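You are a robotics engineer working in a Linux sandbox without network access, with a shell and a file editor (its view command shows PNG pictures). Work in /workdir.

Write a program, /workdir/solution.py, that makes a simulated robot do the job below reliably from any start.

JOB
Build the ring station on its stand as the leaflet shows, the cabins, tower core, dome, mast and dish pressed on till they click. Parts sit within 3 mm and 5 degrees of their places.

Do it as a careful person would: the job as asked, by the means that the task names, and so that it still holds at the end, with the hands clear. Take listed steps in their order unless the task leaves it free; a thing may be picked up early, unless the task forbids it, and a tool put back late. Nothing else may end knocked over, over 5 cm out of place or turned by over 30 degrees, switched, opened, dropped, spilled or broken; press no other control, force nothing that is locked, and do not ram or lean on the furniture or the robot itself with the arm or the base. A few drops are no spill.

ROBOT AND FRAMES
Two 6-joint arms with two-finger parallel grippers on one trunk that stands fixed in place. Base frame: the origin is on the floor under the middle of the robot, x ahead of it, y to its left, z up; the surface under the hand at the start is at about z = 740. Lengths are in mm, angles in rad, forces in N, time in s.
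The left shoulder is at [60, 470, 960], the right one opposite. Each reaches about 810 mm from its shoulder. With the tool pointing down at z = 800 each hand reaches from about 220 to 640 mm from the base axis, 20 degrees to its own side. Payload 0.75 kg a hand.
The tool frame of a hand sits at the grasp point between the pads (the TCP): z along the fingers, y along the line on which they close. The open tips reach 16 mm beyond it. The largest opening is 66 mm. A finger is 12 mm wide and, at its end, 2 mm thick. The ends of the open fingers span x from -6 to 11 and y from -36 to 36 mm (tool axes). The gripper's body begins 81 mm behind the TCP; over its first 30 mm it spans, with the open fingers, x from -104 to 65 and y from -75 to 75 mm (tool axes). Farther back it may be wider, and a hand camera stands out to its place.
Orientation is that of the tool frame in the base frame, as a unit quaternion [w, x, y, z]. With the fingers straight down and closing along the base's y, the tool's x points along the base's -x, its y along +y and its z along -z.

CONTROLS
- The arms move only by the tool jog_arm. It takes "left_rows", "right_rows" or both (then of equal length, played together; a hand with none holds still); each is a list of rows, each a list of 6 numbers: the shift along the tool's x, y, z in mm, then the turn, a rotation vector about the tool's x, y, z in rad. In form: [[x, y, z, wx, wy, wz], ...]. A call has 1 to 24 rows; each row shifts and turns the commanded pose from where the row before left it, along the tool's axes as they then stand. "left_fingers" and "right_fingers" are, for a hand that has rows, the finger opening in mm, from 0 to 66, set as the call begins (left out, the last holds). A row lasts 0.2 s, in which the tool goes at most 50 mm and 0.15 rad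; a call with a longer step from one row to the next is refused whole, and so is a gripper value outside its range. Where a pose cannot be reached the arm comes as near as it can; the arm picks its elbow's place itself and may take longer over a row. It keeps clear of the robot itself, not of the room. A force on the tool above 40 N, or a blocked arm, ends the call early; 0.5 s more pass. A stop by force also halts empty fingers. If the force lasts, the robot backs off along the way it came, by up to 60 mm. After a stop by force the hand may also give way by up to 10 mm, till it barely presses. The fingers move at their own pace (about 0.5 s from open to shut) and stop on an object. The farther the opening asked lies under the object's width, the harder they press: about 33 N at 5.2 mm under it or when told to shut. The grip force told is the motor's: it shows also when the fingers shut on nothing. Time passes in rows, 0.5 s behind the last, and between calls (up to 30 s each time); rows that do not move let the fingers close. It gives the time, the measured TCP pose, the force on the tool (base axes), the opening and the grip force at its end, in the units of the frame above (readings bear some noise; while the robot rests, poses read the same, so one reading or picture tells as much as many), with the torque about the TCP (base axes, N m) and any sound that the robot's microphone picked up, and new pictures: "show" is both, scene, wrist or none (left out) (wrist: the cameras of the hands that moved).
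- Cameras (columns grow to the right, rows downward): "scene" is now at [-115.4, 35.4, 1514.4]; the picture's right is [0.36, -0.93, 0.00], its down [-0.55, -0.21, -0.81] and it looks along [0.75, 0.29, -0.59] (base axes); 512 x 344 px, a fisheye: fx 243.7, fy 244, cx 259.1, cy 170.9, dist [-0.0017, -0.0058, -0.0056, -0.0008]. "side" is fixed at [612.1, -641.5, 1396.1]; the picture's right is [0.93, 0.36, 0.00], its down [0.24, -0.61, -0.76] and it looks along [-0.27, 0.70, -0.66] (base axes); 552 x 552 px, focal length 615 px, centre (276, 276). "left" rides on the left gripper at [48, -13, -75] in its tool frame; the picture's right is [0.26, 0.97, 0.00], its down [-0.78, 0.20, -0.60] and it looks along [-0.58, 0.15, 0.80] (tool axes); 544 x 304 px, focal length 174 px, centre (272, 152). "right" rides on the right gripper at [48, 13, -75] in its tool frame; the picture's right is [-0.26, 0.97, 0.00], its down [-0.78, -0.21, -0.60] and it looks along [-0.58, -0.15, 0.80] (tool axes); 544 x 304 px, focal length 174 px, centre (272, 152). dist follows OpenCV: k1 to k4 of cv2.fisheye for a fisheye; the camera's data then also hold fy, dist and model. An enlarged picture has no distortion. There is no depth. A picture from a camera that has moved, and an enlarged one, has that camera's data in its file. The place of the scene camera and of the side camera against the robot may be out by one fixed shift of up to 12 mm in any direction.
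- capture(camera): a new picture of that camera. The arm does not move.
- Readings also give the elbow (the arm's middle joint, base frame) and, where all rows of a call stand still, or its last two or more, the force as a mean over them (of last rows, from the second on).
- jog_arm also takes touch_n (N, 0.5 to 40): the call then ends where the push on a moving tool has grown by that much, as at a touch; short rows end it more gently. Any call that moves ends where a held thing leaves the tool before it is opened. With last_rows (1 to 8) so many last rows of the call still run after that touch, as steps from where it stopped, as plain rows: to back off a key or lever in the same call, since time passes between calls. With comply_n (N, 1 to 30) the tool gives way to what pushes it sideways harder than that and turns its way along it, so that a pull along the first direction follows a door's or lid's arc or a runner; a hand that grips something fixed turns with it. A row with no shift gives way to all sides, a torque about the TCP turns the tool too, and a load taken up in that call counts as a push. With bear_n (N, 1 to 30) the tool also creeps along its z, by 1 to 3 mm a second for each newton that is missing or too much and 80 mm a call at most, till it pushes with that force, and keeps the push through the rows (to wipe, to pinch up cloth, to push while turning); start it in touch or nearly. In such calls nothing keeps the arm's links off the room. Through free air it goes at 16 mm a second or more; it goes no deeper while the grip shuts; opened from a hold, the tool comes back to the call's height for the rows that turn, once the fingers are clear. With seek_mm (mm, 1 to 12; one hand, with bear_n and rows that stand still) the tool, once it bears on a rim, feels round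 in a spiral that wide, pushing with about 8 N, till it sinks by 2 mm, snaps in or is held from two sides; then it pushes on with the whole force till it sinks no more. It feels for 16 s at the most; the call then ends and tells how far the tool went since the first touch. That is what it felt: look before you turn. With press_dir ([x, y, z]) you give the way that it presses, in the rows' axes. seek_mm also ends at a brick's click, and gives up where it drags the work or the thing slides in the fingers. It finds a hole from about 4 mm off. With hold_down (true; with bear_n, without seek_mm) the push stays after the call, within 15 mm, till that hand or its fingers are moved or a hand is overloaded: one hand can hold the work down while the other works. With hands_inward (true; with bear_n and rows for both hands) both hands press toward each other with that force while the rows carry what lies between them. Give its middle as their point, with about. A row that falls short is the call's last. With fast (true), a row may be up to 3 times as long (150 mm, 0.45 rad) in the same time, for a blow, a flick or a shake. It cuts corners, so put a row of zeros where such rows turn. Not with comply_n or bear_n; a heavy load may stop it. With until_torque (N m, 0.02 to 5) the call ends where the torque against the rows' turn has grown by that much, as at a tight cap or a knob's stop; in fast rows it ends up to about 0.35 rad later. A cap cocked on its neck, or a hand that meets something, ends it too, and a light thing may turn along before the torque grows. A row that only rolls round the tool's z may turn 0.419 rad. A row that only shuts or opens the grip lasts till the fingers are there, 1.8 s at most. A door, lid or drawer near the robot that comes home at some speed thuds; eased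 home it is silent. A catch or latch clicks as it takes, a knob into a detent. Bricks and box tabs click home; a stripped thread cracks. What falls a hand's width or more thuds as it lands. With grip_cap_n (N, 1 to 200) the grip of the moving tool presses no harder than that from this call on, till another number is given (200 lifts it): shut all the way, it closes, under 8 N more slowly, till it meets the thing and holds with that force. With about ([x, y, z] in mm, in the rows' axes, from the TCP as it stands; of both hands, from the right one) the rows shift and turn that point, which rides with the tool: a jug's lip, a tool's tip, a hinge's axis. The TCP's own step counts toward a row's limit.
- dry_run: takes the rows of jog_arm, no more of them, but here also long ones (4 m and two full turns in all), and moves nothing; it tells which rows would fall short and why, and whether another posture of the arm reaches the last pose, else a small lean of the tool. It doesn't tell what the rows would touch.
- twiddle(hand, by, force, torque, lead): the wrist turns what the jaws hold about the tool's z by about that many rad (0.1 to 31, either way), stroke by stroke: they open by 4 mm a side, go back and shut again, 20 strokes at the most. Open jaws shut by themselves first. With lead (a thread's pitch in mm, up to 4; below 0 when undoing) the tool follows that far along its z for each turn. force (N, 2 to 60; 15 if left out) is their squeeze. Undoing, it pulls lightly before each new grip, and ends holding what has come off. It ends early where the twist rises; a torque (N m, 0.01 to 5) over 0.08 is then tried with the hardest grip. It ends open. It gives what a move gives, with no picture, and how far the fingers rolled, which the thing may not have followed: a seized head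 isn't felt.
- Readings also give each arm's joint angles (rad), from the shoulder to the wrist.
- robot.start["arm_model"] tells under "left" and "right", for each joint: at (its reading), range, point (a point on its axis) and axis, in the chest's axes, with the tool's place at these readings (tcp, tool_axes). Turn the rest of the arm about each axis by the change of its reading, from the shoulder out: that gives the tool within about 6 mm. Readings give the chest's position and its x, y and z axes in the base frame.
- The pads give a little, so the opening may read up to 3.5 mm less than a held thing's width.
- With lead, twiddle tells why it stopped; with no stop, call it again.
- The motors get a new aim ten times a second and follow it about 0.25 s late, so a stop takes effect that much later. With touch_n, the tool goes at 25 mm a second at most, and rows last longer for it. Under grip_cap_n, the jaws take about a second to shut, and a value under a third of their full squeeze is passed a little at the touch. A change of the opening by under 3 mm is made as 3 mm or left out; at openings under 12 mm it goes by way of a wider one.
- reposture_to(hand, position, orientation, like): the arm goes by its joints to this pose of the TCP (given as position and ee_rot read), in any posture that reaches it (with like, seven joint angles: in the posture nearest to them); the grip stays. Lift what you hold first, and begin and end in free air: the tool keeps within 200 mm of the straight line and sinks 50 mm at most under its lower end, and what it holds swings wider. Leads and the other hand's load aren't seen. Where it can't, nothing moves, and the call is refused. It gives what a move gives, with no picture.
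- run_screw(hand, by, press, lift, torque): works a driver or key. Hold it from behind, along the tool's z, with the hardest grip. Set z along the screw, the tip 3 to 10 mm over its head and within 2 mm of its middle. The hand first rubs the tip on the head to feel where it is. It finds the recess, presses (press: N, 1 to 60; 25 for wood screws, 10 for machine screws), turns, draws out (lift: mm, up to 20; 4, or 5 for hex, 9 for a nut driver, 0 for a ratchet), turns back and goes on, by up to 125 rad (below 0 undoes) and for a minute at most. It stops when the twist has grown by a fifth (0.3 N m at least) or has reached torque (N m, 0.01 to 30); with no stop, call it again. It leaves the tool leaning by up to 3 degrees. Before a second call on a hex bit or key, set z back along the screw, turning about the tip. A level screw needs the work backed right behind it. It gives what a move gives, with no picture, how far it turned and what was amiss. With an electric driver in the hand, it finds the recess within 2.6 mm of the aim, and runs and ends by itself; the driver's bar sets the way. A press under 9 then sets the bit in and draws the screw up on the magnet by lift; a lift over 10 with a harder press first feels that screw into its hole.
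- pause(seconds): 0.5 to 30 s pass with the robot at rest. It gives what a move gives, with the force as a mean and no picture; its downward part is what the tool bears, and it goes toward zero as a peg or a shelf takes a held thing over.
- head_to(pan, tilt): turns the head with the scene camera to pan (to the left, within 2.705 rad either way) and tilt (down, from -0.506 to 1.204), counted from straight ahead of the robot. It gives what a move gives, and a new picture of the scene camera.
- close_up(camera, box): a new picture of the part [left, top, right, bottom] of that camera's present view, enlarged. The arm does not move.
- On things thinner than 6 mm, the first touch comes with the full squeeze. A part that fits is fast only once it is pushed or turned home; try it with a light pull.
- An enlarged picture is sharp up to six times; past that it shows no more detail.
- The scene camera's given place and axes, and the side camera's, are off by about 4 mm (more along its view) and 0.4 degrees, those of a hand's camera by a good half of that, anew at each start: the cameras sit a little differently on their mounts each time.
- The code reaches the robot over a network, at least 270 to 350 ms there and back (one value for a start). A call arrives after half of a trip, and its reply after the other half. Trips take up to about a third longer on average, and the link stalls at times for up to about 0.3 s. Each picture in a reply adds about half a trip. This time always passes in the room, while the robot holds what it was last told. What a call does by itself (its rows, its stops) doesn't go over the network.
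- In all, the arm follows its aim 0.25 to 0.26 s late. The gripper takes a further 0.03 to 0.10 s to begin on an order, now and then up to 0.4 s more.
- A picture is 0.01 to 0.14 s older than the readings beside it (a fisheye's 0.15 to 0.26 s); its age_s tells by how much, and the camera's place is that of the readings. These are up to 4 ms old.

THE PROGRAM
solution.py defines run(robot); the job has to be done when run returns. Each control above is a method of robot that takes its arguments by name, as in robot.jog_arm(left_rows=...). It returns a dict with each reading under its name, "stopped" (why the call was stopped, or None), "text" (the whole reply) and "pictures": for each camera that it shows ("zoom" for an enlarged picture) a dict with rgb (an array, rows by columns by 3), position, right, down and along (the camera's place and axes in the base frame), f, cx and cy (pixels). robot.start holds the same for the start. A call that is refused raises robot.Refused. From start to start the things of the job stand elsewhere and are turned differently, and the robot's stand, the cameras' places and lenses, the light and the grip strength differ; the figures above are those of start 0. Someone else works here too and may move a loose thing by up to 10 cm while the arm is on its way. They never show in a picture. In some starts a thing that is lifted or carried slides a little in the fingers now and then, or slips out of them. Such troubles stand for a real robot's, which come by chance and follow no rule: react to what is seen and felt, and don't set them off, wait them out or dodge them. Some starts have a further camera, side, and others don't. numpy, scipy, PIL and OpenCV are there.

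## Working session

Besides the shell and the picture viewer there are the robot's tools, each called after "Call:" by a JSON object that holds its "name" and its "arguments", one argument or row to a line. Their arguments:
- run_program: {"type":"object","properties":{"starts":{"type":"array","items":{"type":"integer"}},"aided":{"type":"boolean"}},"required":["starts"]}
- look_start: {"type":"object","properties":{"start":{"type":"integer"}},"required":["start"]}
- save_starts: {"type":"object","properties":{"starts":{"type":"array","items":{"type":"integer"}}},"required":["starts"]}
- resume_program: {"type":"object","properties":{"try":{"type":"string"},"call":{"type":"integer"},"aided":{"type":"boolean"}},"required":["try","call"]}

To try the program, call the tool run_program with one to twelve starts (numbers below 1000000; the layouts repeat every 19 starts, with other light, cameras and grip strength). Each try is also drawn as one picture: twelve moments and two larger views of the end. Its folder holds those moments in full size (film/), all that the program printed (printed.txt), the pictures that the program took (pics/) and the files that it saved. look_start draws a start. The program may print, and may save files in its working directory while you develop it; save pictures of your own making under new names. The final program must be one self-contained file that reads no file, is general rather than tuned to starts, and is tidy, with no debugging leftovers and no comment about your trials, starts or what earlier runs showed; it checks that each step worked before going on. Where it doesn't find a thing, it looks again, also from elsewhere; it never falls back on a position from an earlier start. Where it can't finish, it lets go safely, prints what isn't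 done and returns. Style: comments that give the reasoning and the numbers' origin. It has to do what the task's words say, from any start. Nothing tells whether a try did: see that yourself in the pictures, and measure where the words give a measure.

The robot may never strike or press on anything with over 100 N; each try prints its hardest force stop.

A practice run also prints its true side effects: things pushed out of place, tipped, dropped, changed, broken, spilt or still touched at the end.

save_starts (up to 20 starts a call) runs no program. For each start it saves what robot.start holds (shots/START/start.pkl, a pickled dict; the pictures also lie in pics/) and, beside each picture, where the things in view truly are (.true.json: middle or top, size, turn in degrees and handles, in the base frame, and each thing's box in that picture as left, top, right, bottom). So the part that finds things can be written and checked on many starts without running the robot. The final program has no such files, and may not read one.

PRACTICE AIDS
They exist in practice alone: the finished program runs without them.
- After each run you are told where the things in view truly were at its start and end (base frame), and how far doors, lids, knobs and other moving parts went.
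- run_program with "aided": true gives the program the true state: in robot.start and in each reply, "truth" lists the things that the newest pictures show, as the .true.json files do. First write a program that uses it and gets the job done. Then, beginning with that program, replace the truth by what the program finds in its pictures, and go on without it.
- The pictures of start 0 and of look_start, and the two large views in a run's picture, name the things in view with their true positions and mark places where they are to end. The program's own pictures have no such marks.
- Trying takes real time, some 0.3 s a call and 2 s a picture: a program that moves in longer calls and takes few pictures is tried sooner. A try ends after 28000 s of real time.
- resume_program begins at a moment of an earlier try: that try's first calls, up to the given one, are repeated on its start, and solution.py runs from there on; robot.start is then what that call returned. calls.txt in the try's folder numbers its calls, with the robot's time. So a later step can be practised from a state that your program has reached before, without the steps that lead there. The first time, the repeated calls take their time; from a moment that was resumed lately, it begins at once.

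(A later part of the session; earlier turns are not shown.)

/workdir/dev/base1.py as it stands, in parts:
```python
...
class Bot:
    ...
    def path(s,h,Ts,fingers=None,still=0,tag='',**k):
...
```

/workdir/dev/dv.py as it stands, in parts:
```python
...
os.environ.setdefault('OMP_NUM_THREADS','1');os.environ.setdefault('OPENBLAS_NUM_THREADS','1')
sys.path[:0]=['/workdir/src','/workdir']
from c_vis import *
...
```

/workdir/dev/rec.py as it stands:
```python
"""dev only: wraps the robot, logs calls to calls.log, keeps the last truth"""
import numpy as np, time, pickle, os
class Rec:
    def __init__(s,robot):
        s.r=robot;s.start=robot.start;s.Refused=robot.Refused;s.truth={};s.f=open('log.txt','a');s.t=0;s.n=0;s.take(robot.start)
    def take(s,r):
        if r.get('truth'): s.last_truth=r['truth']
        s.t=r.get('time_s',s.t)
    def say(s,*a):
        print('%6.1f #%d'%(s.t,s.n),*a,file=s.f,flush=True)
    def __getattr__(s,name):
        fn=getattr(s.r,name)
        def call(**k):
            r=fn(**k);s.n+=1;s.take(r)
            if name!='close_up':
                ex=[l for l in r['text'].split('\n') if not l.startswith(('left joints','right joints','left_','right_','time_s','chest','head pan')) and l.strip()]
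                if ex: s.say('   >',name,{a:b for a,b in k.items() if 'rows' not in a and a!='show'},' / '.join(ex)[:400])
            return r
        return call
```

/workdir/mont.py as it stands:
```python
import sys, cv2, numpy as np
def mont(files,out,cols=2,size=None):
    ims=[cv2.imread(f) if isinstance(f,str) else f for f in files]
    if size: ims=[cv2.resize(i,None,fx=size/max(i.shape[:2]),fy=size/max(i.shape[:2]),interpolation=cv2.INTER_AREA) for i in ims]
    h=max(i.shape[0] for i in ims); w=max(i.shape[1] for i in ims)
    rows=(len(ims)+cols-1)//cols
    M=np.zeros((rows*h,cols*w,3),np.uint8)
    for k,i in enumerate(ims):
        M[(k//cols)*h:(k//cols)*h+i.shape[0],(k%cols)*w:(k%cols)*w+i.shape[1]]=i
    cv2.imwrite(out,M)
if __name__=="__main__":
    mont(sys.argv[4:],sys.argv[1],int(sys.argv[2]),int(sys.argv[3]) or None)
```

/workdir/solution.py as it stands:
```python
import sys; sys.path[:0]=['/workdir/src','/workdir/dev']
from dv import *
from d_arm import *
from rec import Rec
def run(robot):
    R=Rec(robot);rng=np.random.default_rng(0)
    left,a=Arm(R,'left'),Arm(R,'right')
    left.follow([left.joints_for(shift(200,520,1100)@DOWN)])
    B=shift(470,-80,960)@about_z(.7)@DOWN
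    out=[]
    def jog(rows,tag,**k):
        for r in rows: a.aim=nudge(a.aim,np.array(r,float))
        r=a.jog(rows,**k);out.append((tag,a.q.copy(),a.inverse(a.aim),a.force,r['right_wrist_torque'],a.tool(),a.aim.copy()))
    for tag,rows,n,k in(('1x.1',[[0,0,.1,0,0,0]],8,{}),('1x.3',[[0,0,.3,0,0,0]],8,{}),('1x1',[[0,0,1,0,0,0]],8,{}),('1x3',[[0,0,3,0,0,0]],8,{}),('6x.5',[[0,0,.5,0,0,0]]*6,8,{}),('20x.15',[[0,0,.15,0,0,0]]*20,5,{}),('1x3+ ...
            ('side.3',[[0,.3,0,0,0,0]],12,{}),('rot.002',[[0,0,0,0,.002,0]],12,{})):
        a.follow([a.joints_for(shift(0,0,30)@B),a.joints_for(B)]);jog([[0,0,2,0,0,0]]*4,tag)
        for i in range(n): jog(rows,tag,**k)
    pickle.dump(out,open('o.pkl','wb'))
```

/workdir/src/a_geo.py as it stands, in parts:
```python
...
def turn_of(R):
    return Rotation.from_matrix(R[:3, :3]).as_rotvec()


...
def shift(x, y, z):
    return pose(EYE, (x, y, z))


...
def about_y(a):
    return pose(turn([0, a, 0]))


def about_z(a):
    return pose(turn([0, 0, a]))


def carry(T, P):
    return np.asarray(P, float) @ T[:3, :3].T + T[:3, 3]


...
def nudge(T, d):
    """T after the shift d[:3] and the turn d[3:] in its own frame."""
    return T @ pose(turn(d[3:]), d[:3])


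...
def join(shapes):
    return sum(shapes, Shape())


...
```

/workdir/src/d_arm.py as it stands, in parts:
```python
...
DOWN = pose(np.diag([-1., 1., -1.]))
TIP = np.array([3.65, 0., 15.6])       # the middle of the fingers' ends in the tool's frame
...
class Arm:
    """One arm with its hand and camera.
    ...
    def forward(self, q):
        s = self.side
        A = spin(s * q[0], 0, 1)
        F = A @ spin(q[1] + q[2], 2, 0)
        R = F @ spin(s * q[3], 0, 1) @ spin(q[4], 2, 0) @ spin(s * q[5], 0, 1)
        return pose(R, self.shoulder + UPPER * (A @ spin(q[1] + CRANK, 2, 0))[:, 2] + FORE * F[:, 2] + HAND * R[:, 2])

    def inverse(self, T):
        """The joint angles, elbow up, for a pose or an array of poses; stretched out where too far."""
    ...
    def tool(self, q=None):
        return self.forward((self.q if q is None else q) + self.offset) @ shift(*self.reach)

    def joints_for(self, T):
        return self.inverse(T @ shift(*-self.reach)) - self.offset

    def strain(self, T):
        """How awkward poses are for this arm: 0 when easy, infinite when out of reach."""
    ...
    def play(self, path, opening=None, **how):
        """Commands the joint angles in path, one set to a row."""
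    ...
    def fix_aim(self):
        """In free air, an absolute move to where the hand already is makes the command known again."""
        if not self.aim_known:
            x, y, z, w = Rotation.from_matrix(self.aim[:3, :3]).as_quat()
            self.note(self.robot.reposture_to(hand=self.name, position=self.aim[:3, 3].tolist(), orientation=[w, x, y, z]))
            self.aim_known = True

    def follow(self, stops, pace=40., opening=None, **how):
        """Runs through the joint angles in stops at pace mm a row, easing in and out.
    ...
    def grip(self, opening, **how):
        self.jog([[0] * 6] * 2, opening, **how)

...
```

```bash
cd /workdir/runs/010_start2; cat log.txt | cut -c1-150 | head -5; python3 - <<'EOF'
import pickle,numpy as np
np.set_printoptions(precision=1,suppress=True,linewidth=200)
O=pickle.load(open('o.pkl','rb'))
for tag in dict.fromkeys(o[0] for o in O):
    S=[o for o in O if o[0]==tag];print(tag)
    L=np.array([(o[1]-o[2])*1e3 for o in S]);E=np.array([o[5][:3,3]-o[6][:3,3] for o in S]);F=np.array([o[3] for o in S])
    for j in (0,1,2,4): print('   q%d'%j,L[:,j])
    print('   pos sd',E.std(0).round(2).tolist(),'dF',np.diff(F,axis=0).std(0))
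EOF
```

```text
  18.8 #12    > jog_arm {} right hand out of reach, approached as far as the arm can: row 2 (row 2: joint 3 at its end (1 is at the shoulder); short b
  30.1 #22    > jog_arm {} right hand out of reach, approached as far as the arm can: row 1 (row 1: the arm is stretched; short by 8.0 mm and 0.017 ra
  41.5 #32    > jog_arm {} right hand out of reach, approached as far as the arm can: row 1 (row 1: the arm is stretched; short by 26.0 mm and 0.0 rad
  53.0 #42    > jog_arm {} right hand out of reach, approached as far as the arm can: row 2 (row 2: the arm is stretched; short by 25.0 mm and 0.0 rad
  72.6 #52    > jog_arm {} right hand out of reach, approached as far as the arm can: row 2 (row 2: the arm is stretched; short by 24.0 mm and 0.0 rad
1x.1
   q0 [-0.9 -1.  -1.  -0.6 -0.5 -0.6 -1.  -1.  -1.1]
   q1 [39.3 38.1 37.9 37.8 37.4 36.6 37.5 36.4 36.2]
   q2 [-28.3 -26.9 -27.6 -27.7 -28.4 -27.8 -24.7 -23.6 -24.2]
   q4 [16.6 16.1 16.6 16.6 17.4 17.4 15.3 14.8 15.5]
   pos sd [0.09, 0.14, 0.45] dF [2.9 2.5 1.3]
1x.3
   q0 [-0.7 -0.6 -0.5 -0.2 -0.1  0.1  0.1  0.2  0.1]
   q1 [77.3 75.5 77.  76.5 75.1 74.9 74.9 73.6 73.7]
   q2 [-116.8 -114.7 -116.5 -116.9 -116.  -117.9 -119.6 -119.1 -121. ]
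   q4 [78.2 77.3 77.1 78.  77.9 79.3 80.7 80.9 82.1]
   pos sd [0.13, 0.12, 1.15] dF [4.9 5.3 2.4]
1x1
   q0 [0.4 0.5 0.1 0.2 0.2 0.3 0.6 0.4 0.5]
   q1 [134.9 132.1 120.5 120.5 120.  120.5 108.4 107.2 105.8]
   q2 [-307.2 -299.9 -275.1 -272.7 -275.5 -274.4 -249.6 -246.5 -246.6]
   q4 [208.4 203.5 190.6 188.6 191.7 190.1 177.  175.1 176.6]
   pos sd [0.17, 0.14, 0.59] dF [1.1 1.1 0.5]
1x3
   q0 [ 0.3  0.5  0.3  0.2 -0.5 -0.4 -0.7 -0.5 -0.5]
   q1 [163.8 157.6 137.5 137.1 128.  125.2 109.2 107.7 104.7]
   q2 [-434.  -417.3 -378.4 -375.  -356.8 -352.2 -325.6 -317.8 -320.3]
   q4 [292.7 285.9 266.4 264.5 255.6 253.9 241.9 236.4 240.1]
   pos sd [0.31, 0.32, 0.86] dF [6.7 6.  2.2]
6x.5
   q0 [-1.1 -0.9 -0.6 -0.5 -0.  -0.4 -0.3 -0.3  0.4]
   q1 [225.2 218.3 214.6 200.2 196.6 189.4 186.1 176.9 172.4]
   q2 [-538.1 -541.4 -522.  -490.  -484.  -475.7 -463.1 -446.3 -441.4]
   q4 [341.3 346.6 337.8 320.6 318.8 318.5 307.9 301.6 299.2]
   pos sd [0.34, 0.3, 1.52] dF [4.9 4.  1.2]
20x.15
   q0 [0.1 0.6 0.4 0.7 0.6 0.6]
   q1 [369.7 361.1 344.6 343.4 321.7 316.3]
   q2 [-754.1 -750.5 -719.5 -719.  -677.4 -679.1]
   q4 [415.1 417.3 403.5 406.  387.5 389.9]
   pos sd [0.43, 0.36, 2.32] dF [2.9 3.  1.2]
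1x3+3
   q0 [0.4 0.4 0.7 0.3 0.6 0.3 0.  0.1 0.4]
   q1 [488.5 476.1 473.  463.5 459.  452.2 447.  438.9 432.7]
   q2 [-902.1 -879.8 -875.3 -860.2 -854.6 -840.3 -831.7 -817.4 -804.9]
   q4 [431.3 420.  420.1 413.8 411.9 404.3 401.5 395.  389.2]
   pos sd [0.15, 0.17, 0.49] dF [1.5 1.4 0.8]
1x3touch
   q0 [ 0.3  0.1  0.1  0.1  0.1 -0.1  0.1  0.3 -0. ]
   q1 [695.6 687.6 678.4 671.4 663.4 664.2 661.5 662.7 655.6]
   q2 [-1146.4 -1131.2 -1116.5 -1104.2 -1099.1 -1091.1 -1098.2 -1067.  -1067.4]
   q4 [441.  434.8 428.  423.7 425.7 416.9 419.7 402.6 408. ]
   pos sd [0.52, 0.46, 3.26] dF [10.6  9.7  2. ]
side.3
   q0 [ 0.2 -0.6 -1.4 -2.1 -2.7 -3.4 -4.1 -4.8 -5.4 -4.5 -5.1 -3.9 -4.5]
   q1 [832.9 832.1 829.6 829.4 829.1 829.3 825.9 830.  827.5 827.6 828.1 827.8 827.1]
   q2 [-1162.1 -1161.7 -1163.5 -1164.4 -1164.5 -1165.9 -1177.5 -1176.5 -1171.8 -1172.8 -1174.  -1173.9 -1172.8]
   q4 [278.6 278.3 280.6 280.8 280.7 281.2 286.8 285.9 283.9 285.  285.6 285.7 284.8]
   pos sd [0.82, 0.3, 2.57] dF [9.7 8.7 1.5]
rot.002
   q0 [5.  5.4 5.4 5.7 5.9 5.8 5.9 6.  6.1 6.1 6.3 6.4 6.4]
   q1 [1014.6 1012.2 1009.6 1001.9  999.5  995.2  993.9  993.   992.  1001.2 1000.  1004.4 1003.1]
   q2 [-1187.  -1179.2 -1175.5 -1197.1 -1193.6 -1204.1 -1202.6 -1201.9 -1201.  -1222.4 -1221.  -1229.3 -1227.8]
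   q4 [112.4 105.8 102.5 119.5 116.  125.6 123.1 120.8 118.9 137.2 134.7 136.5 134.2]
   pos sd [0.32, 0.42, 6.68] dF [4.7 4.7 1.4]
```

```bash
cd /workdir; sed -i 's/B=shift(470,-80,960)/B=shift(490,-130,880)/' solution.py; grep -c 490 solution.py; cat > dev/lag.py <<'EOF'
import pickle,numpy as np
np.set_printoptions(precision=1,suppress=True,linewidth=200)
O=pickle.load(open('o.pkl','rb'))
for tag in dict.fromkeys(o[0] for o in O):
    S=[o for o in O if o[0]==tag]
    L=np.array([(o[1]-o[2])*1e3 for o in S]);E=np.array([o[5][:3,3]-o[6][:3,3] for o in S]);F=np.array([o[3] for o in S])
    print(tag,'   pos sd',E.std(0).round(2).tolist(),'dF',np.diff(F,axis=0).std(0))
    for j in (0,1,2,4): print('   q%d'%j,L[:,j])
EOF
```

```text
1
```

Call:
{"name": "run_program", "arguments": {
  "starts": [2],
  "aided": true
}}

```text
start 2: the program ran to its end; ended at 163 s after 106 calls; force stops 0; side effects: none; picture: runs/011_start2/film.png
truly, at the start (base frame, mm): station stand middle [506.0, -56.0, 773.0], turned -89.0 degrees; ring segment middle [665.0, 270.0, 745.0], turned 109.0 degrees; cabin middle [588.0, 127.0, 754.0], turned -90.0 degrees; ring segment middle [534.0, 241.0, 750.0], turned -90.0 degrees; cabin middle [524.0, 127.0, 754.0], turned -90.0 degrees; ring segment middle [476.0, 241.0, 750.0], turned -90.0 degrees; cabin middle [458.0, 145.0, 754.0], turned 95.0 degrees; ring segment middle [418.0, 240.0, 750.0], turned -90.0 degrees; cabin middle [383.0, 129.0, 754.0], turned -10.0 degrees; deck ring middle [515.0, -299.0, 750.0], turned 138.0 degrees; solar panel middle [596.0, -239.0, 785.0], turned -93.0 degrees; solar panel middle [591.0, -329.0, 785.0], turned -93.0 degrees; tower core middle [501.0, -207.0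, 759.0], turned -123.0 degrees; dome middle [431.0, -216.0, 756.0], turned -93.0 degrees; mast middle [449.0, -329.0, 751.0], turned -76.0 degrees; radar dish middle [393.0, -337.0, 754.0], turned -8.0 degrees
truly, at the end (base frame, mm): station stand middle [506.0, -56.0, 773.0], turned -89.0 degrees; ring segment middle [665.0, 270.0, 745.0], turned 109.0 degrees; cabin middle [588.0, 127.0, 754.0], turned -90.0 degrees; ring segment middle [534.0, 241.0, 750.0], turned -90.0 degrees; cabin middle [524.0, 127.0, 754.0], turned -90.0 degrees; ring segment middle [476.0, 241.0, 750.0], turned -90.0 degrees; cabin middle [458.0, 145.0, 754.0], turned 95.0 degrees; ring segment middle [418.0, 240.0, 750.0], turned -90.0 degrees; cabin middle [383.0, 129.0, 754.0], turned -10.0 degrees; deck ring middle [515.0, -299.0, 750.0], turned 138.0 degrees; solar panel middle [596.0, -239.0, 785.0], turned -93.0 degrees; solar panel middle [591.0, -329.0, 785.0], turned -93.0 degrees; tower core middle [501.0, -207.0, 759.0], turned -123.0 degrees; dome middle [431.0, -216.0, 756.0], turned -93.0 degrees; mast middle [449.0, -329.0, 751.0], turned -76.0 degrees; radar dish middle [393.0, -337.0, 754.0], turned -8.0 degrees
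```

```bash
cd /workdir/runs/011_start2; cat log.txt | cut -c1-150 | head -5; python3 /workdir/dev/lag.py
```

```text
1x.1    pos sd [0.13, 0.13, 0.52] dF [1.2 1.6 0.6]
   q0 [ 0.3  0.3  0.1  0.1 -0.1 -0.2 -0.7 -0.4 -0.4]
   q1 [-3.3 -2.9 -2.4 -2.4 -1.9 -1.7 -1.4 -1.7 -1.7]
   q2 [-11.7 -11.5 -10.7  -9.9 -10.3 -10.3 -10.3 -10.   -9.2]
   q4 [6.1 6.4 5.3 5.1 4.8 5.  5.3 6.1 4.3]
1x.3    pos sd [0.3, 0.27, 0.71] dF [3.3 2.6 1.1]
   q0 [-0.8 -0.8 -0.8 -0.8 -0.8 -0.7 -0.7 -0.7 -0.7]
   q1 [-5.3 -0.3 -0.2  0.  -0.1  3.3  3.2  2.9  2.9]
   q2 [ -4.6  -4.6  -6.3  -7.6  -8.  -13.4 -13.9 -14.  -14.5]
   q4 [ 6.3  8.5  9.8 10.6 11.3 13.9 14.7 13.8 14.4]
1x1    pos sd [0.15, 0.12, 0.47] dF [2.5 1.7 0.9]
   q0 [-0.6 -0.5 -0.9 -0.6 -0.6 -0.5 -0.7 -0.7 -0.7]
   q1 [2.1 2.7 1.7 1.3 1.4 2.9 2.8 2.2 1.4]
   q2 [-22.5 -23.3 -20.1 -18.6 -20.9 -21.4 -18.7 -19.3 -20.2]
   q4 [14.2 16.3 12.8 12.3 12.7 14.2 10.6 12.9 11.9]
1x3    pos sd [0.49, 0.28, 1.11] dF [1.3 1.9 0.6]
   q0 [-0.1 -0.5 -0.6 -0.8 -0.5 -0.5 -0.8 -0.6 -0.9]
   q1 [ 1.9 -0.8 -4.1 -4.1 -6.  -6.3 -6.2 -4.9 -2.9]
   q2 [-12.8 -10.6  -9.6 -13.1  -6.   -7.2  -9.3 -11.4 -13.7]
   q4 [8.6 7.3 5.9 5.9 4.2 4.7 5.4 4.8 7.3]
6x.5    pos sd [0.43, 0.3, 2.01] dF [2.1 1.6 0.7]
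   q0 [-0.8 -0.8 -0.8 -0.4 -1.1 -1.  -0.9 -1.3 -1.4]
   q1 [ 7.9  4.6  2.5 -0.  -2.2 -2.2 -0.6 -1.1 -2.3]
   q2 [-13.6 -15.2 -19.7 -12.1 -15.4 -15.2 -18.2 -18.5 -11.9]
   q4 [ 8.8 11.  14.6  9.2 10.  10.4 12.1 13.6  9.2]
20x.15    pos sd [0.48, 0.33, 2.17] dF [4.  2.7 1. ]
   q0 [-0.9 -0.8 -0.7 -0.9 -0.4 -0.6]
   q1 [ 7.2  4.4  2.1  0.  -2.5 -5.4]
   q2 [-16.6 -15.4 -12.5 -16.3 -15.7 -13.8]
   q4 [ 6.8 11.5 12.4 15.9 16.1 18.5]
1x3+3    pos sd [0.61, 0.45, 3.62] dF [0.8 1.1 0.3]
   q0 [-0.8 -0.3 -0.7 -0.7 -0.8 -0.6 -0.6 -0.8 -0.9]
   q1 [  7.4   4.5   1.6  -1.8  -4.3  -7.2 -10.   -8.9 -10.6]
   q2 [-17.  -15.1 -14.8 -17.7 -18.5 -17.8 -18.5 -21.2 -12.9]
   q4 [16.5 15.  15.9 18.3 17.2 17.5 17.7 21.  14.5]
1x3touch    pos sd [0.31, 0.3, 2.4] dF [1.2 1.4 1.1]
   q0 [-0.9 -0.9 -0.8 -0.9 -0.6 -0.8 -0.7 -0.7 -1. ]
   q1 [ 4.9  2.6 -0.  -3.6 -6.4 -9.2 -7.7 -7.8 -5.3]
   q2 [-27.7 -23.3 -24.3 -26.4 -25.  -22.3 -25.  -23.8 -25.9]
   q4 [26.3 23.9 24.  26.1 26.  24.2 24.9 24.7 28.9]
side.3    pos sd [0.49, 0.56, 0.32] dF [3.2 2.5 0.5]
   q0 [-0.5 -1.  -1.6 -2.  -2.7 -3.2 -3.8 -4.4 -4.8 -4.8 -2.8 -3.1 -2.4]
   q1 [-2.  -2.4 -2.2 -1.9 -1.8 -1.4 -1.4 -1.1 -0.9 -0.7 -0.6 -0.2 -0.4]
   q2 [-19.2 -18.1 -17.8 -18.  -18.2 -18.5 -18.6 -18.8 -18.8 -18.8 -19.1 -19.1 -18.1]
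   q4 [21.5 21.1 21.3 21.1 20.9 21.1 21.1 20.9 20.9 20.9 20.7 20.6 19.8]
rot.002    pos sd [0.82, 0.96, 1.69] dF [4.9 3.9 1.4]
   q0 [3.6 3.3 3.1 2.9 2.9 2.1 1.9 1.6 1.4 1.3 1.2 1.2 1. ]
   q1 [ -5.4  -7.2  -9.1 -10.2   2.    0.2  -1.5  -4.3  -5.1  -6.9  -8.6  -8.   -7.4]
   q2 [-25.2 -20.8 -16.6 -13.5 -26.1 -22.  -17.3 -12.8 -11.7  -8.4  -5.6  -8.2  -9.9]
   q4 [22.4 17.9 13.4 10.2 26.6 20.7 15.4 20.4 19.  15.2 11.9 18.  17.9]
```

```bash
cd /workdir/runs/011_start2; cat > /workdir/dev/lag2.py <<'EOF'
import pickle,numpy as np,sys
sys.path.insert(0,'/workdir/dev');import base1
np.set_printoptions(precision=1,suppress=True,linewidth=200)
O=pickle.load(open('o.pkl','rb'))
for tag in ('1x.3','1x1','side.3','rot.002'):
    S=[o for o in O if o[0]==tag];print(tag)
    tau=np.array([base1.jac('right',o[1]).T@np.r_[np.array(o[3])/1000,o[4]] for o in S])
    for j in (0,1,2,4) if tag=='side.3' else (1,2,4):
        print('   q%d'%j,np.array([o[1][j]-S[0][1][j] for o in S])*1e3,'cmd',np.array([o[2][j]-S[0][2][j] for o in S])*1e3);print('      tau',tau[:,j].round(2).tolist())
EOF
python3 /workdir/dev/lag2.py
```

```text
1x.3
   q1 [ 0.   5.2  5.7  6.1  6.3  9.9 10.1 10.1 10.4] cmd [0.  0.3 0.6 0.8 1.1 1.4 1.7 2.  2.2]
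      tau [0.07, 1.61, 0.96, -0.31, -0.2, 0.62, -0.03, -0.61, -0.6]
   q2 [ 0.   0.6 -0.6 -1.4 -1.4 -6.2 -6.2 -5.8 -5.8] cmd [0.  0.5 1.  1.5 2.  2.5 3.  3.5 4. ]
      tau [1.88, 3.83, 3.31, 0.98, 0.95, 2.25, 1.08, 0.25, 0.44]
   q4 [0.  1.4 1.9 2.  1.9 3.8 3.7 2.  1.9] cmd [ 0.  -0.8 -1.6 -2.3 -3.1 -3.9 -4.7 -5.5 -6.2]
      tau [1.62, 2.67, 2.53, 1.13, 1.03, 1.77, 1.1, 0.67, 0.83]
1x1
   q1 [0.  1.5 1.5 1.9 3.  5.5 6.4 6.7 7. ] cmd [0.  0.9 1.9 2.8 3.7 4.7 5.7 6.7 7.7]
      tau [-1.31, -1.49, -1.34, -1.73, -1.75, -0.78, -1.15, -1.82, -1.79]
   q2 [ 0.   0.8  5.7  8.9  8.2  9.3 13.6 14.6 15.2] cmd [ 0.   1.7  3.3  5.   6.6  8.2  9.8 11.4 12.9]
      tau [-0.92, -0.65, -1.29, -0.86, -1.09, 0.11, -1.07, -0.96, -1.43]
   q4 [  0.   -0.5  -6.6  -9.7 -11.8 -12.9 -19.1 -19.3 -22.8] cmd [  0.   -2.6  -5.2  -7.8 -10.4 -12.9 -15.5 -18.1 -20.6]
      tau [-0.1, 0.25, -0.44, 0.18, -0.06, 0.61, -0.3, 0.12, -0.33]
side.3
   q0 [ 0.  -0.  -0.1  0.1 -0.  -0.  -0.  -0.1  0.1  0.6  3.2  3.4  4.7] cmd [0.  0.5 1.1 1.6 2.2 2.8 3.3 3.9 4.4 5.  5.5 6.1 6.6]
      tau [0.39, 0.42, 0.05, 0.03, -0.39, -0.19, -0.76, -0.15, 0.01, 0.01, -0.08, -0.03, 0.38]
   q1 [ 0.  -0.5 -0.3 -0.   0.   0.4  0.4  0.6  0.8  0.9  1.   1.3  1.1] cmd [ 0.  -0.  -0.1 -0.1 -0.2 -0.2 -0.2 -0.3 -0.3 -0.3 -0.4 -0.4 -0.4]
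      tau [-1.2, -0.75, -0.39, 0.03, -0.26, -0.4, -0.44, -0.27, -0.28, 0.68, -0.32, -0.63, -0.77]
   q2 [0.  1.2 1.5 1.4 1.2 1.  1.  0.9 0.9 1.  0.8 0.9 1.9] cmd [0.  0.1 0.1 0.2 0.3 0.4 0.4 0.5 0.6 0.6 0.7 0.8 0.8]
      tau [-1.73, -1.47, 0.02, 0.73, 0.62, 0.52, -0.05, -0.03, 0.28, 2.05, -0.54, -0.32, -0.34]
   q4 [ 0.  -0.5 -0.3 -0.6 -0.7 -0.6 -0.6 -0.9 -0.9 -0.9 -1.1 -1.2 -2.1] cmd [ 0.  -0.  -0.1 -0.1 -0.1 -0.2 -0.2 -0.2 -0.3 -0.3 -0.3 -0.4 -0.4]
      tau [-0.91, -0.89, 0.26, 0.69, 0.74, 0.7, 0.24, 0.15, 0.47, 1.59, -0.24, 0.1, 0.08]
rot.002
   q1 [ 0.  -0.  -0.2  0.6 14.6 14.6 14.8 13.8 14.8 14.8 15.  17.5 19.9] cmd [ 0.   1.8  3.6  5.4  7.2  9.  10.8 12.7 14.5 16.3 18.2 20.  21.9]
      tau [-1.7, -1.12, -1.15, -1.19, -0.78, -1.32, -1.99, 1.96, 1.75, 1.58, 1.45, 1.9, 1.64]
   q2 [  0.    1.1   2.    1.7 -14.3 -13.6 -12.2 -11.2 -13.5 -13.7 -14.3 -20.3 -25.6] cmd [  0.   -3.3  -6.7 -10.  -13.4 -16.8 -20.2 -23.6 -27.  -30.5 -33.9 -37.4 -40.9]
      tau [-1.53, -0.4, -0.35, -0.3, -0.74, -1.63, -2.49, 3.73, 3.56, 3.3, 3.05, 4.09, 3.82]
   q4 [ 0.  -1.  -1.9 -1.6 18.4 16.1 14.4 22.9 25.1 24.9 25.2 34.9 38.5] cmd [ 0.   3.5  7.1 10.7 14.2 17.8 21.4 25.  28.5 32.1 35.7 39.3 42.9]
      tau [-0.47, 0.31, 0.38, 0.39, -0.19, -0.76, -1.26, 2.48, 2.42, 2.26, 2.09, 2.85, 2.74]
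```

```bash
cat > /workdir/solution.py <<'EOF'
import sys; sys.path[:0]=['/workdir/src','/workdir/dev']
from dv import *
from d_arm import *
from rec import Rec
def run(robot):
    R=Rec(robot);rng=np.random.default_rng(0)
    left,a=Arm(R,'left'),Arm(R,'right')
    left.follow([left.joints_for(shift(200,520,1100)@DOWN)])
    B=shift(490,-130,880)@about_z(.7)@DOWN
    out=[]
    def note(tag): out.append((tag,a.q.copy(),a.inverse(a.aim),a.force,a.reply['right_wrist_torque'],a.tool(),a.aim.copy()))
    def jog(rows,tag,**k):
        for r in rows: a.aim=nudge(a.aim,np.array(r,float))
        r=a.jog(rows,**k);note(tag)
    def rep(rows,tag):
        for r in rows: a.aim=nudge(a.aim,np.array(r,float))
        a.aim_known=False;a.fix_aim();note(tag)
    for name,fn in(('rep',rep),('jog',jog)):
      for tag,rows,n in(('1x.3',[[0,0,.3,0,0,0]],10),('1x1',[[0,0,1,0,0,0]],10),('rad.3',[[.3,0,0,0,0,0]],10),('rot.002',[[0,0,0,0,.002,0]],12),('wiggle',[[0,0,-5,0,0,.02],[0,0,5,0,0,-.02]],8)):
        tag=name+tag
        a.follow([a.joints_for(shift(0,0,30)@B)]);a.aim=B.copy();rep([],'x');rep([[0,0,8,0,0,0]],tag)
        for i in range(n): fn(rows,tag)
    pickle.dump([o for o in out if o[0]!='x'],open('o.pkl','wb'))
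EOF
```

```text
(no output)
```

Call:
{"name": "run_program", "arguments": {
  "starts": [2],
  "aided": true
}}

```text
start 2: the program ran to its end; ended at 151 s after 131 calls; force stops 0; side effects: none; picture: runs/012_start2/film.png
truly, at the start (base frame, mm): station stand middle [506.0, -56.0, 773.0], turned -89.0 degrees; ring segment middle [665.0, 270.0, 745.0], turned 109.0 degrees; cabin middle [588.0, 127.0, 754.0], turned -90.0 degrees; ring segment middle [534.0, 241.0, 750.0], turned -90.0 degrees; cabin middle [524.0, 127.0, 754.0], turned -90.0 degrees; ring segment middle [476.0, 241.0, 750.0], turned -90.0 degrees; cabin middle [458.0, 145.0, 754.0], turned 95.0 degrees; ring segment middle [418.0, 240.0, 750.0], turned -90.0 degrees; cabin middle [383.0, 129.0, 754.0], turned -10.0 degrees; deck ring middle [515.0, -299.0, 750.0], turned 138.0 degrees; solar panel middle [596.0, -239.0, 785.0], turned -93.0 degrees; solar panel middle [591.0, -329.0, 785.0], turned -93.0 degrees; tower core middle [501.0, -207.0, 759.0], turned -123.0 degrees; dome middle [431.0, -216.0, 756.0], turned -93.0 degrees; mast middle [449.0, -329.0, 751.0], turned -76.0 degrees; radar dish middle [393.0, -337.0, 754.0], turned -8.0 degrees
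truly, at the end (base frame, mm): station stand middle [585.0, -84.0, 773.0], turned -87.0 degrees; ring segment middle [665.0, 270.0, 745.0], turned 109.0 degrees; cabin middle [588.0, 127.0, 754.0], turned -90.0 degrees; ring segment middle [534.0, 241.0, 750.0], turned -90.0 degrees; cabin middle [524.0, 127.0, 754.0], turned -90.0 degrees; ring segment middle [476.0, 241.0, 750.0], turned -90.0 degrees; cabin middle [458.0, 145.0, 754.0], turned 95.0 degrees; ring segment middle [418.0, 240.0, 750.0], turned -90.0 degrees; cabin middle [383.0, 129.0, 754.0], turned -10.0 degrees; deck ring middle [515.0, -299.0, 750.0], turned 138.0 degrees; solar panel middle [596.0, -239.0, 785.0], turned -93.0 degrees; solar panel middle [591.0, -329.0, 785.0], turned -93.0 degrees; tower core middle [501.0, -207.0, 759.0], turned -123.0 degrees; dome middle [431.0, -216.0, 756.0], turned -93.0 degrees; mast middle [449.0, -329.0, 751.0], turned -76.0 degrees; radar dish middle [393.0, -337.0, 754.0], turned -8.0 degrees
```

```bash
cd /workdir/runs/012_start2; cat log.txt | cut -c1-150 | head -5; sed -i 's/for j in (0,1,2,4)/for j in (1,2,4)/' /workdir/dev/lag.py; python3 /workdir/dev/lag.py; sed -n 3,8p calls.txt
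```

```text
rep1x.3    pos sd [0.24, 0.16, 0.91] dF [2.6 1.4 0.7]
   q1 [ 7.8  7.7  8.   7.3  7.6 11.5 11.4 11.  10.8 10.6 10.7]
   q2 [-1.4 -0.2 -0.5  0.8  0.2 -0.1 -0.3  0.1 -0.6 -0.3 -0.7]
   q4 [6.7 5.2 5.9 4.6 5.6 6.5 6.5 6.3 6.9 6.4 7. ]
rep1x1    pos sd [0.31, 0.23, 0.61] dF [2.  1.4 0.4]
   q1 [ 9.5 10.5 10.8 10.7 11.3 11.  10.8  9.6  8.8  9.5  8.9]
   q2 [-2.  -3.2 -5.  -6.6 -6.3 -0.6 -1.1 -1.1 -1.6 -3.3 -3.6]
   q4 [7.8 7.  7.9 9.1 7.9 7.4 5.3 5.6 6.1 8.7 7.2]
reprad.3    pos sd [0.48, 0.39, 2.72] dF [1.9 1.  0.9]
   q1 [ 8.2 10.2 11.9 13.2 14.6 16.3 17.3 18.9 20.7 22.1 23.5]
   q2 [-2.9 -4.7 -6.4 -2.8 -4.3 -2.6 -3.8 -6.  -0.1 -2.4 -4.6]
   q4 [6.  6.7 6.9 5.2 6.3 5.5 6.1 7.4 4.6 5.8 7.2]
reprot.002    pos sd [0.95, 1.05, 1.64] dF [2.7 3.  1.1]
   q1 [9.5 7.8 6.6 5.6 4.1 3.6 4.8 3.4 8.1 6.7 4.9 9.6 8.8]
   q2 [-4.   0.5  4.1 10.4 15.9 18.4 19.2 21.8 13.6 15.8 19.  12.1 13.4]
   q4 [ 4.8  0.3 -3.3 -8.3 -6.  -7.2 -4.5 -8.1 -0.1 -3.2 -7.2  0.1 -2.4]
repwiggle    pos sd [0.17, 0.16, 0.66] dF [1.3 1.1 0.7]
   q1 [ 8.9  9.1  9.8  9.9  9.8 10.7 10.9 11.3 11.7]
   q2 [-3.6 -2.6 -2.5 -1.8 -1.2 -1.7 -1.4 -1.6 -1.6]
   q4 [7.6 6.4 6.1 5.8 6.4 6.5 6.7 6.3 6.1]
jog1x.3    pos sd [0.29, 0.28, 0.67] dF [2.7 2.2 0.7]
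   q1 [8.  7.9 7.9 8.1 8.4 8.  7.9 7.8 8.2 8.1 8. ]
   q2 [-3.3  5.5  5.1  4.4  4.2  4.9  4.7  4.2  3.2  3.6  2.9]
   q4 [5.8 0.7 1.5 2.3 1.2 1.3 2.2 2.9 3.9 3.4 3.9]
jog1x1    pos sd [0.28, 0.26, 0.59] dF [3.3 2.6 1. ]
   q1 [5.7 5.5 4.7 4.2 7.1 7.1 6.6 5.9 7.6 6.9 6.9]
   q2 [2.1 3.7 6.5 5.6 4.3 2.7 1.3 6.5 5.4 4.3 3.3]
   q4 [ 1.3 -0.1 -2.1  0.1  2.6 -0.2  2.3 -1.4  1.2 -1.4  0.2]
jograd.3    pos sd [0.44, 0.33, 2.74] dF [1.  1.2 1.1]
   q1 [ 5.9  7.4  9.2 11.  13.  14.8 15.9 17.3 18.6 19.7 21. ]
   q2 [ 2.1  1.2 -1.1 -1.7 -0.3  3.2  3.3  1.5 -0.7  2.5  0.3]
   q4 [ 1.3  2.   3.1  3.9  2.6 -0.5  1.4  2.2  3.6  0.5  1.9]
jogrot.002    pos sd [0.41, 0.47, 1.26] dF [5.  3.8 1.1]
   q1 [ 4.5  9.  10.9 10.   8.2 11.  10.3  8.6  7.   8.8  7.   5.2  7.8]
   q2 [ 5.3 10.  10.6 12.1 15.5  8.   8.8 12.1 15.4 12.8 16.1 19.5 16.1]
   q4 [-0.9 -2.7 -0.9 -2.9 -6.4  3.1  1.4 -2.4 -6.3 -1.3 -5.1 -8.9 -3.2]
jogwiggle    pos sd [1.07, 0.75, 2.41] dF [5.7 3.9 1.2]
   q1 [ 8.9  9.8 10.5 11.2 10.7 11.9 11.8 11.8 11.8]
   q2 [-3.5 -2.5 -2.8  1.1  2.3 13.  12.3 11.5  9.2]
   q4 [ 7.6  6.1  8.5  2.   4.5 -5.4  1.   1.1  5.9]
3 7.8 s reposture_to
4 8.9 s reposture_to
5 10.0 s reposture_to
6 11.0 s reposture_to
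7 12.1 s reposture_to
8 13.2 s reposture_to
```

```bash
cat > /workdir/solution.py <<'EOF'
import sys; sys.path[:0]=['/workdir/src','/workdir/dev']
from dv import *
from d_arm import *
from rec import Rec
def run(robot):
    R=Rec(robot);rng=np.random.default_rng(0)
    left,a=Arm(R,'left'),Arm(R,'right')
    left.follow([left.joints_for(shift(200,520,1100)@DOWN)])
    a.grip(0)
    def rep(T):
        a.aim=T.copy();a.aim_known=False;a.fix_aim()
    def say(tag,T0,q0):
        T=a.tool();R.say(tag,'tip',(carry(T,TIP)-carry(T0,TIP)).round(1),'rot',(turn_of(T@inv(T0))*1e3).round(0),'dq',((a.q-q0)*1e3).round(0),'lag',((a.q-a.inverse(a.aim))*1e3).round(0),'F',a.force,a.reply['right_wrist_torque'])
    for name,Rr in(('vert',DOWN),('out',DOWN@about_y(-.6)),('side',about_z(1.57)@DOWN@about_y(-.6))):
        B=shift(580,-470,740)@Rr@shift(*-TIP);R.say(name,a.strain(B),a.joints_for(B))
        a.follow([a.joints_for(shift(0,0,150)@B),a.joints_for(shift(0,0,40)@B)])
        d=(B[:3,:3].T@-UP)
        for mode in('bear','plain'):
            rep(shift(0,0,50)@B);rep(shift(0,0,30)@B)
            if mode=='bear':
                a.jog([[0]*6]*10,bear_n=2,press_dir=d.tolist());T0,q0=a.tool(),a.q;R.say(' touch z',carry(T0,TIP),a.force)
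                for f in(5,10,20):
                    a.jog([[0]*6]*10,bear_n=f,press_dir=d.tolist());say(' bear%d'%f,T0,q0)
            else:
                C=shift(0,0,carry(T0,TIP)[2]-740)@B;rep(shift(0,0,3)@C);T0,q0=a.tool(),a.q;say(' 0',T0,q0)
                for z in(5,10,20,30):
                    a.play([a.inverse(shift(0,0,-z+k)@C) for k in(4,2,0)]);say(' -%d'%z,T0,q0)
            a.jog([[*(-d*20),0,0,0]]*3)
        rep(shift(0,0,150)@B)
EOF
```

```text
(no output)
```

Call:
{"name": "run_program", "arguments": {
  "starts": [0],
  "aided": true
}}

```text
start 0: the program crashed; ended at 34 s after 17 calls; force stops 1, the hardest at 40 N; side effects: none; picture: runs/013_start0/film.png
truly, at the start (base frame, mm): station stand middle [431.0, -8.0, 773.0], turned 87.0 degrees; ring segment middle [625.0, 283.0, 745.0], turned 60.0 degrees; cabin middle [546.0, 162.0, 754.0], turned -90.0 degrees; ring segment middle [492.0, 276.0, 750.0], turned -90.0 degrees; cabin middle [482.0, 162.0, 754.0], turned -90.0 degrees; ring segment middle [434.0, 276.0, 750.0], turned -90.0 degrees; cabin middle [418.0, 162.0, 754.0], turned -90.0 degrees; ring segment middle [376.0, 276.0, 750.0], turned -90.0 degrees; cabin middle [354.0, 162.0, 754.0], turned -90.0 degrees; deck ring middle [474.0, -258.0, 750.0], turned -21.0 degrees; solar panel middle [537.0, -187.0, 785.0], turned -88.0 degrees; solar panel middle [540.0, -277.0, 785.0], turned -88.0 degrees; tower core middle [487.0, -167.0, 759.0], turned -118.0 degrees; dome middle [402.0, -197.0, 756.0], turned 81.0 degrees; mast middle [417.0, -249.0, 751.0], turned -97.0 degrees; radar dish middle [344.0, -210.0, 754.0], turned -17.0 degrees
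truly, at the end (base frame, mm): station stand middle [431.0, -8.0, 773.0], turned 87.0 degrees; ring segment middle [625.0, 283.0, 745.0], turned 60.0 degrees; cabin middle [546.0, 162.0, 754.0], turned -90.0 degrees; ring segment middle [492.0, 276.0, 750.0], turned -90.0 degrees; cabin middle [482.0, 162.0, 754.0], turned -90.0 degrees; ring segment middle [434.0, 276.0, 750.0], turned -90.0 degrees; cabin middle [418.0, 162.0, 754.0], turned -90.0 degrees; ring segment middle [376.0, 276.0, 750.0], turned -90.0 degrees; cabin middle [354.0, 162.0, 754.0], turned -90.0 degrees; deck ring middle [474.0, -258.0, 750.0], turned -21.0 degrees; solar panel middle [537.0, -187.0, 785.0], turned -88.0 degrees; solar panel middle [540.0, -277.0, 785.0], turned -88.0 degrees; tower core middle [487.0, -167.0, 759.0], turned -118.0 degrees; dome middle [402.0, -197.0, 756.0], turned 81.0 degrees; mast middle [417.0, -249.0, 751.0], turned -97.0 degrees; radar dish middle [344.0, -210.0, 754.0], turned -17.0 degrees
Traceback (most recent call last):
  File "solution.py", line 27, in run
    a.play([a.inverse(shift(0,0,-z+k)@C) for k in(4,2,0)]);say(' -%d'%z,T0,q0)
    ~~~~~~^^^^^^^^^^^^^^^^^^^^^^^^^^^^^^^^^^^^^^^^^^^^^^^^
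  File "/workdir/src/d_arm.py", line 109, in play
    raise Trouble(self.reply['stopped'])
d_arm.Trouble: stopped in row 3 (right hand): the force on the tool passed its limit at 40 N (the readings are from after the stop); the commanded pose is now the measured one
```

```bash
cd /workdir/runs/013_start0; cat log.txt | cut -c8-260
```

```text
#2 vert 0.0 [0.   0.86 1.25 0.   1.03 0.  ]
#6  touch z [ 577.62 -470.19  752.83] [1.  0.1 2.7]
#7  bear5 tip [ -0.7  -0.  -12.2] rot [0. 2. 0.] dq [ -0.  22.   3.   0. -23.   0.] lag [ -0.  53.   7.  -0. -48.   0.] F [-4.3  0.7 10. ] [-0.1, -0.11, 0.03]
#8  bear10 tip [ -0.7  -0.  -12.3] rot [0. 1. 0.] dq [ -0.  22.   4.   0. -25.   0.] lag [ -0.  52.   8.  -0. -49.   0.] F [-6.9  0.4 13.2] [-0.02, 0.2, -0.01]
#9  bear20 tip [ -0.5  -0.1 -12.5] rot [-0.  1. -0.] dq [ -0.  23.   2.  -0. -24.   0.] lag [ -1.  54.   6.  -0. -49.   0.] F [-15.   -0.8  21.3] [-0.07, 0.14, -0.01]
#13  0 tip [0. 0. 0.] rot [ 0.  0. -0.] dq [0. 0. 0. 0. 0. 0.] lag [-0.  6.  2. -0.  6.  0.] F [0.4 0.  3.9] [-0.07, 0.24, 0.01]
#14  -5 tip [-0.3  0.  -8.5] rot [0. 1. 0.] dq [ -0.  15.   2.   0. -17.   0.] lag [-0.  6.  3. -0.  5.  0.] F [-0.3 -0.2  2.8] [-0.06, 0.28, 0.03]
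#15  -10 tip [ -0.1  -0.2 -11.8] rot [-0. -0. -0.] dq [ -0.  22.   2.  -0. -24.   0.] lag [-1.  3.  3. -0.  7.  0.] F [-0.2 -0.9  7.3] [0.0, 0.31, -0.01]
#16  -20 tip [  0.1  -0.3 -12.2] rot [-0. -2. -0.] dq [ -1.  22.   2.  -0. -27.   0.] lag [ -1. -16.   4.  -0.  23.   0.] F [-9.4  1.  21.6] [-0.01, 0.55, -0.04]
#17    > jog_arm {} stops so far: 1, the hardest at 40 N / stopped in row 3 (right hand): the force on the tool passed its limit at 40 N (the readings are from after the stop); the commanded pose is now the measured one
```

```bash
cat > /workdir/solution.py <<'EOF'
import sys; sys.path[:0]=['/workdir/src','/workdir/dev']
from dv import *
from d_arm import *
from rec import Rec
def run(robot):
    R=Rec(robot);rng=np.random.default_rng(0);out=[]
    left,right=Arm(R,'left'),Arm(R,'right')
    left.follow([left.joints_for(shift(200,520,1100)@DOWN)])
    for a,Bs in((right,(shift(600,-470,860)@DOWN,shift(440,-470,860)@about_z(1.2)@DOWN@about_y(-.6),shift(700,-470,860)@DOWN@about_y(-.6))),(left,(shift(570,470,860)@DOWN,))):
      for k,B in enumerate(Bs):
        q0=a.joints_for(B);a.follow([a.joints_for(shift(0,0,60)@B)])
        def rep(q,tag):
            b=a.q;a.aim=a.forward(q);a.aim_known=False;a.fix_aim();out.append((a.name,k,tag,b,a.q,q,a.force,a.reply[a.name+'_wrist_torque']))
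        s=np.ones(6)
        for i in range(4):
            s=-s if i%2 else rng.choice([-1,1],6)
            rep(q0-s*.03,'big');rep(q0+s*.015,'big');rep(q0+s*.02,'edge');rep(q0+s*.023,'edge')
            rep(a.q-[0,.018,.005,0,0,0]+rng.uniform(-1,1,6)*[3,10,5,4,4,4]*1e-3,'in')
      a.follow([a.joints_for(shift(200,-540*a.side,1100)@DOWN)])
    pickle.dump(out,open('o.pkl','wb'))
EOF
cat > /workdir/dev/kp.py <<'EOF'
import pickle,numpy as np,sys,glob
sys.path.insert(0,'/workdir/dev');import base1
np.set_printoptions(precision=1,suppress=True,linewidth=200)
for f in sorted(glob.glob('/workdir/runs/014_*/o.pkl')):
  O=pickle.load(open(f,'rb'));print(f)
  for key in dict.fromkeys(o[:2] for o in O):
    S=[o for o in O if o[:2]==key]
    tau=np.array([base1.jac(o[0],o[4]).T@np.r_[np.array(o[6])/1000,o[7]] for o in S]);lag=np.array([o[4]-o[5] for o in S])
    K=np.array([np.polyfit(lag[:,j],tau[:,j],1) for j in range(6)]);print(key,'K',K[:,0],'zero lag',-K[:,1]/K[:,0]*1e3)
    d=np.array([o[4]-o[3] for o in S]);E=np.array([o[2]=='edge' for o in S]);B=np.array([o[2]=='big' for o in S]);dc=np.r_[np.zeros((1,6)),np.diff([o[5] for o in S],axis=0)]
    for nm,M in(('edge',E),('big',B)):
        print('   ',nm,*['%s'%' '.join('%5.1f±%.1f'%(1e3*lag[M&(dc[:,j]*s>0),j].mean(),1e3*lag[M&(dc[:,j]*s>0),j].std()) for j in range(6))+' |' for s in(-1,1)])
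EOF
```

```text
(no output)
```

Call:
{"name": "run_program", "arguments": {
  "starts": [3,4],
  "aided": true
}}

```text
start 3: the program ran to its end; ended at 115 s after 87 calls; force stops 0; side effects: none; picture: runs/014_start3/film.png
truly, at the start (base frame, mm): station stand middle [368.0, -16.0, 773.0], turned 78.0 degrees; ring segment middle [578.0, 302.0, 745.0], turned -76.0 degrees; cabin middle [496.0, 162.0, 754.0], turned -90.0 degrees; ring segment middle [464.0, 290.0, 750.0], turned -72.0 degrees; cabin middle [432.0, 162.0, 754.0], turned -90.0 degrees; ring segment middle [384.0, 276.0, 750.0], turned -90.0 degrees; cabin middle [368.0, 162.0, 754.0], turned -90.0 degrees; ring segment middle [307.0, 314.0, 750.0], turned 49.0 degrees; cabin middle [304.0, 162.0, 754.0], turned -90.0 degrees; deck ring middle [420.0, -273.0, 750.0], turned -73.0 degrees; solar panel middle [491.0, -205.0, 785.0], turned -87.0 degrees; solar panel middle [496.0, -295.0, 785.0], turned -87.0 degrees; tower core middle [383.0, -185.0, 759.0], turned 61.0 degrees; dome middle [300.0, -340.0, 756.0], turned -66.0 degrees; mast middle [418.0, -217.0, 751.0], turned -139.0 degrees; radar dish middle [355.0, -272.0, 754.0], turned -73.0 degrees
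truly, at the end (base frame, mm): station stand middle [368.0, -16.0, 773.0], turned 78.0 degrees; ring segment middle [578.0, 302.0, 745.0], turned -76.0 degrees; cabin middle [496.0, 162.0, 754.0], turned -90.0 degrees; ring segment middle [464.0, 290.0, 750.0], turned -72.0 degrees; cabin middle [432.0, 162.0, 754.0], turned -90.0 degrees; ring segment middle [384.0, 276.0, 750.0], turned -90.0 degrees; cabin middle [368.0, 162.0, 754.0], turned -90.0 degrees; ring segment middle [307.0, 314.0, 750.0], turned 49.0 degrees; cabin middle [304.0, 162.0, 754.0], turned -90.0 degrees; deck ring middle [420.0, -273.0, 750.0], turned -73.0 degrees; solar panel middle [491.0, -205.0, 785.0], turned -87.0 degrees; solar panel middle [496.0, -295.0, 785.0], turned -87.0 degrees; tower core middle [383.0, -185.0, 759.0], turned 61.0 degrees; dome middle [300.0, -340.0, 756.0], turned -66.0 degrees; mast middle [418.0, -217.0, 751.0], turned -139.0 degrees; radar dish middle [355.0, -272.0, 754.0], turned -73.0 degrees

start 4: the program ran to its end; ended at 109 s after 87 calls; force stops 0; side effects: none; picture: runs/014_start4/film.png
truly, at the start (base frame, mm): station stand middle [402.0, -166.0, 773.0], turned 171.0 degrees; ring segment middle [590.0, 152.0, 745.0], turned -79.0 degrees; cabin middle [484.0, 9.0, 754.0], turned -92.0 degrees; ring segment middle [434.0, 125.0, 750.0], turned -92.0 degrees; cabin middle [420.0, 11.0, 754.0], turned -92.0 degrees; ring segment middle [376.0, 127.0, 750.0], turned -92.0 degrees; cabin middle [349.0, 32.0, 754.0], turned -47.0 degrees; ring segment middle [302.0, 142.0, 750.0], turned 102.0 degrees; cabin middle [292.0, 15.0, 754.0], turned -92.0 degrees; deck ring middle [412.0, -433.0, 750.0], turned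 -90.0 degrees; solar panel middle [487.0, -347.0, 785.0], turned -90.0 degrees; solar panel middle [486.0, -437.0, 785.0], turned -90.0 degrees; tower core middle [444.0, -365.0, 759.0], turned -23.0 degrees; dome middle [356.0, -338.0, 756.0], turned 3.0 degrees; mast middle [360.0, -378.0, 751.0], turned 152.0 degrees; radar dish middle [312.0, -479.0, 754.0], turned 80.0 degrees
truly, at the end (base frame, mm): station stand middle [402.0, -166.0, 773.0], turned 171.0 degrees; ring segment middle [590.0, 152.0, 745.0], turned -79.0 degrees; cabin middle [484.0, 9.0, 754.0], turned -92.0 degrees; ring segment middle [434.0, 125.0, 750.0], turned -92.0 degrees; cabin middle [420.0, 11.0, 754.0], turned -92.0 degrees; ring segment middle [376.0, 127.0, 750.0], turned -92.0 degrees; cabin middle [349.0, 32.0, 754.0], turned -47.0 degrees; ring segment middle [302.0, 142.0, 750.0], turned 102.0 degrees; cabin middle [292.0, 15.0, 754.0], turned -92.0 degrees; deck ring middle [412.0, -433.0, 750.0], turned -90.0 degrees; solar panel middle [487.0, -347.0, 785.0], turned -90.0 degrees; solar panel middle [486.0, -437.0, 785.0], turned -90.0 degrees; tower core middle [444.0, -365.0, 759.0], turned -23.0 degrees; dome middle [356.0, -338.0, 756.0], turned 3.0 degrees; mast middle [360.0, -378.0, 751.0], turned 152.0 degrees; radar dish middle [312.0, -479.0, 754.0], turned 80.0 degrees
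```

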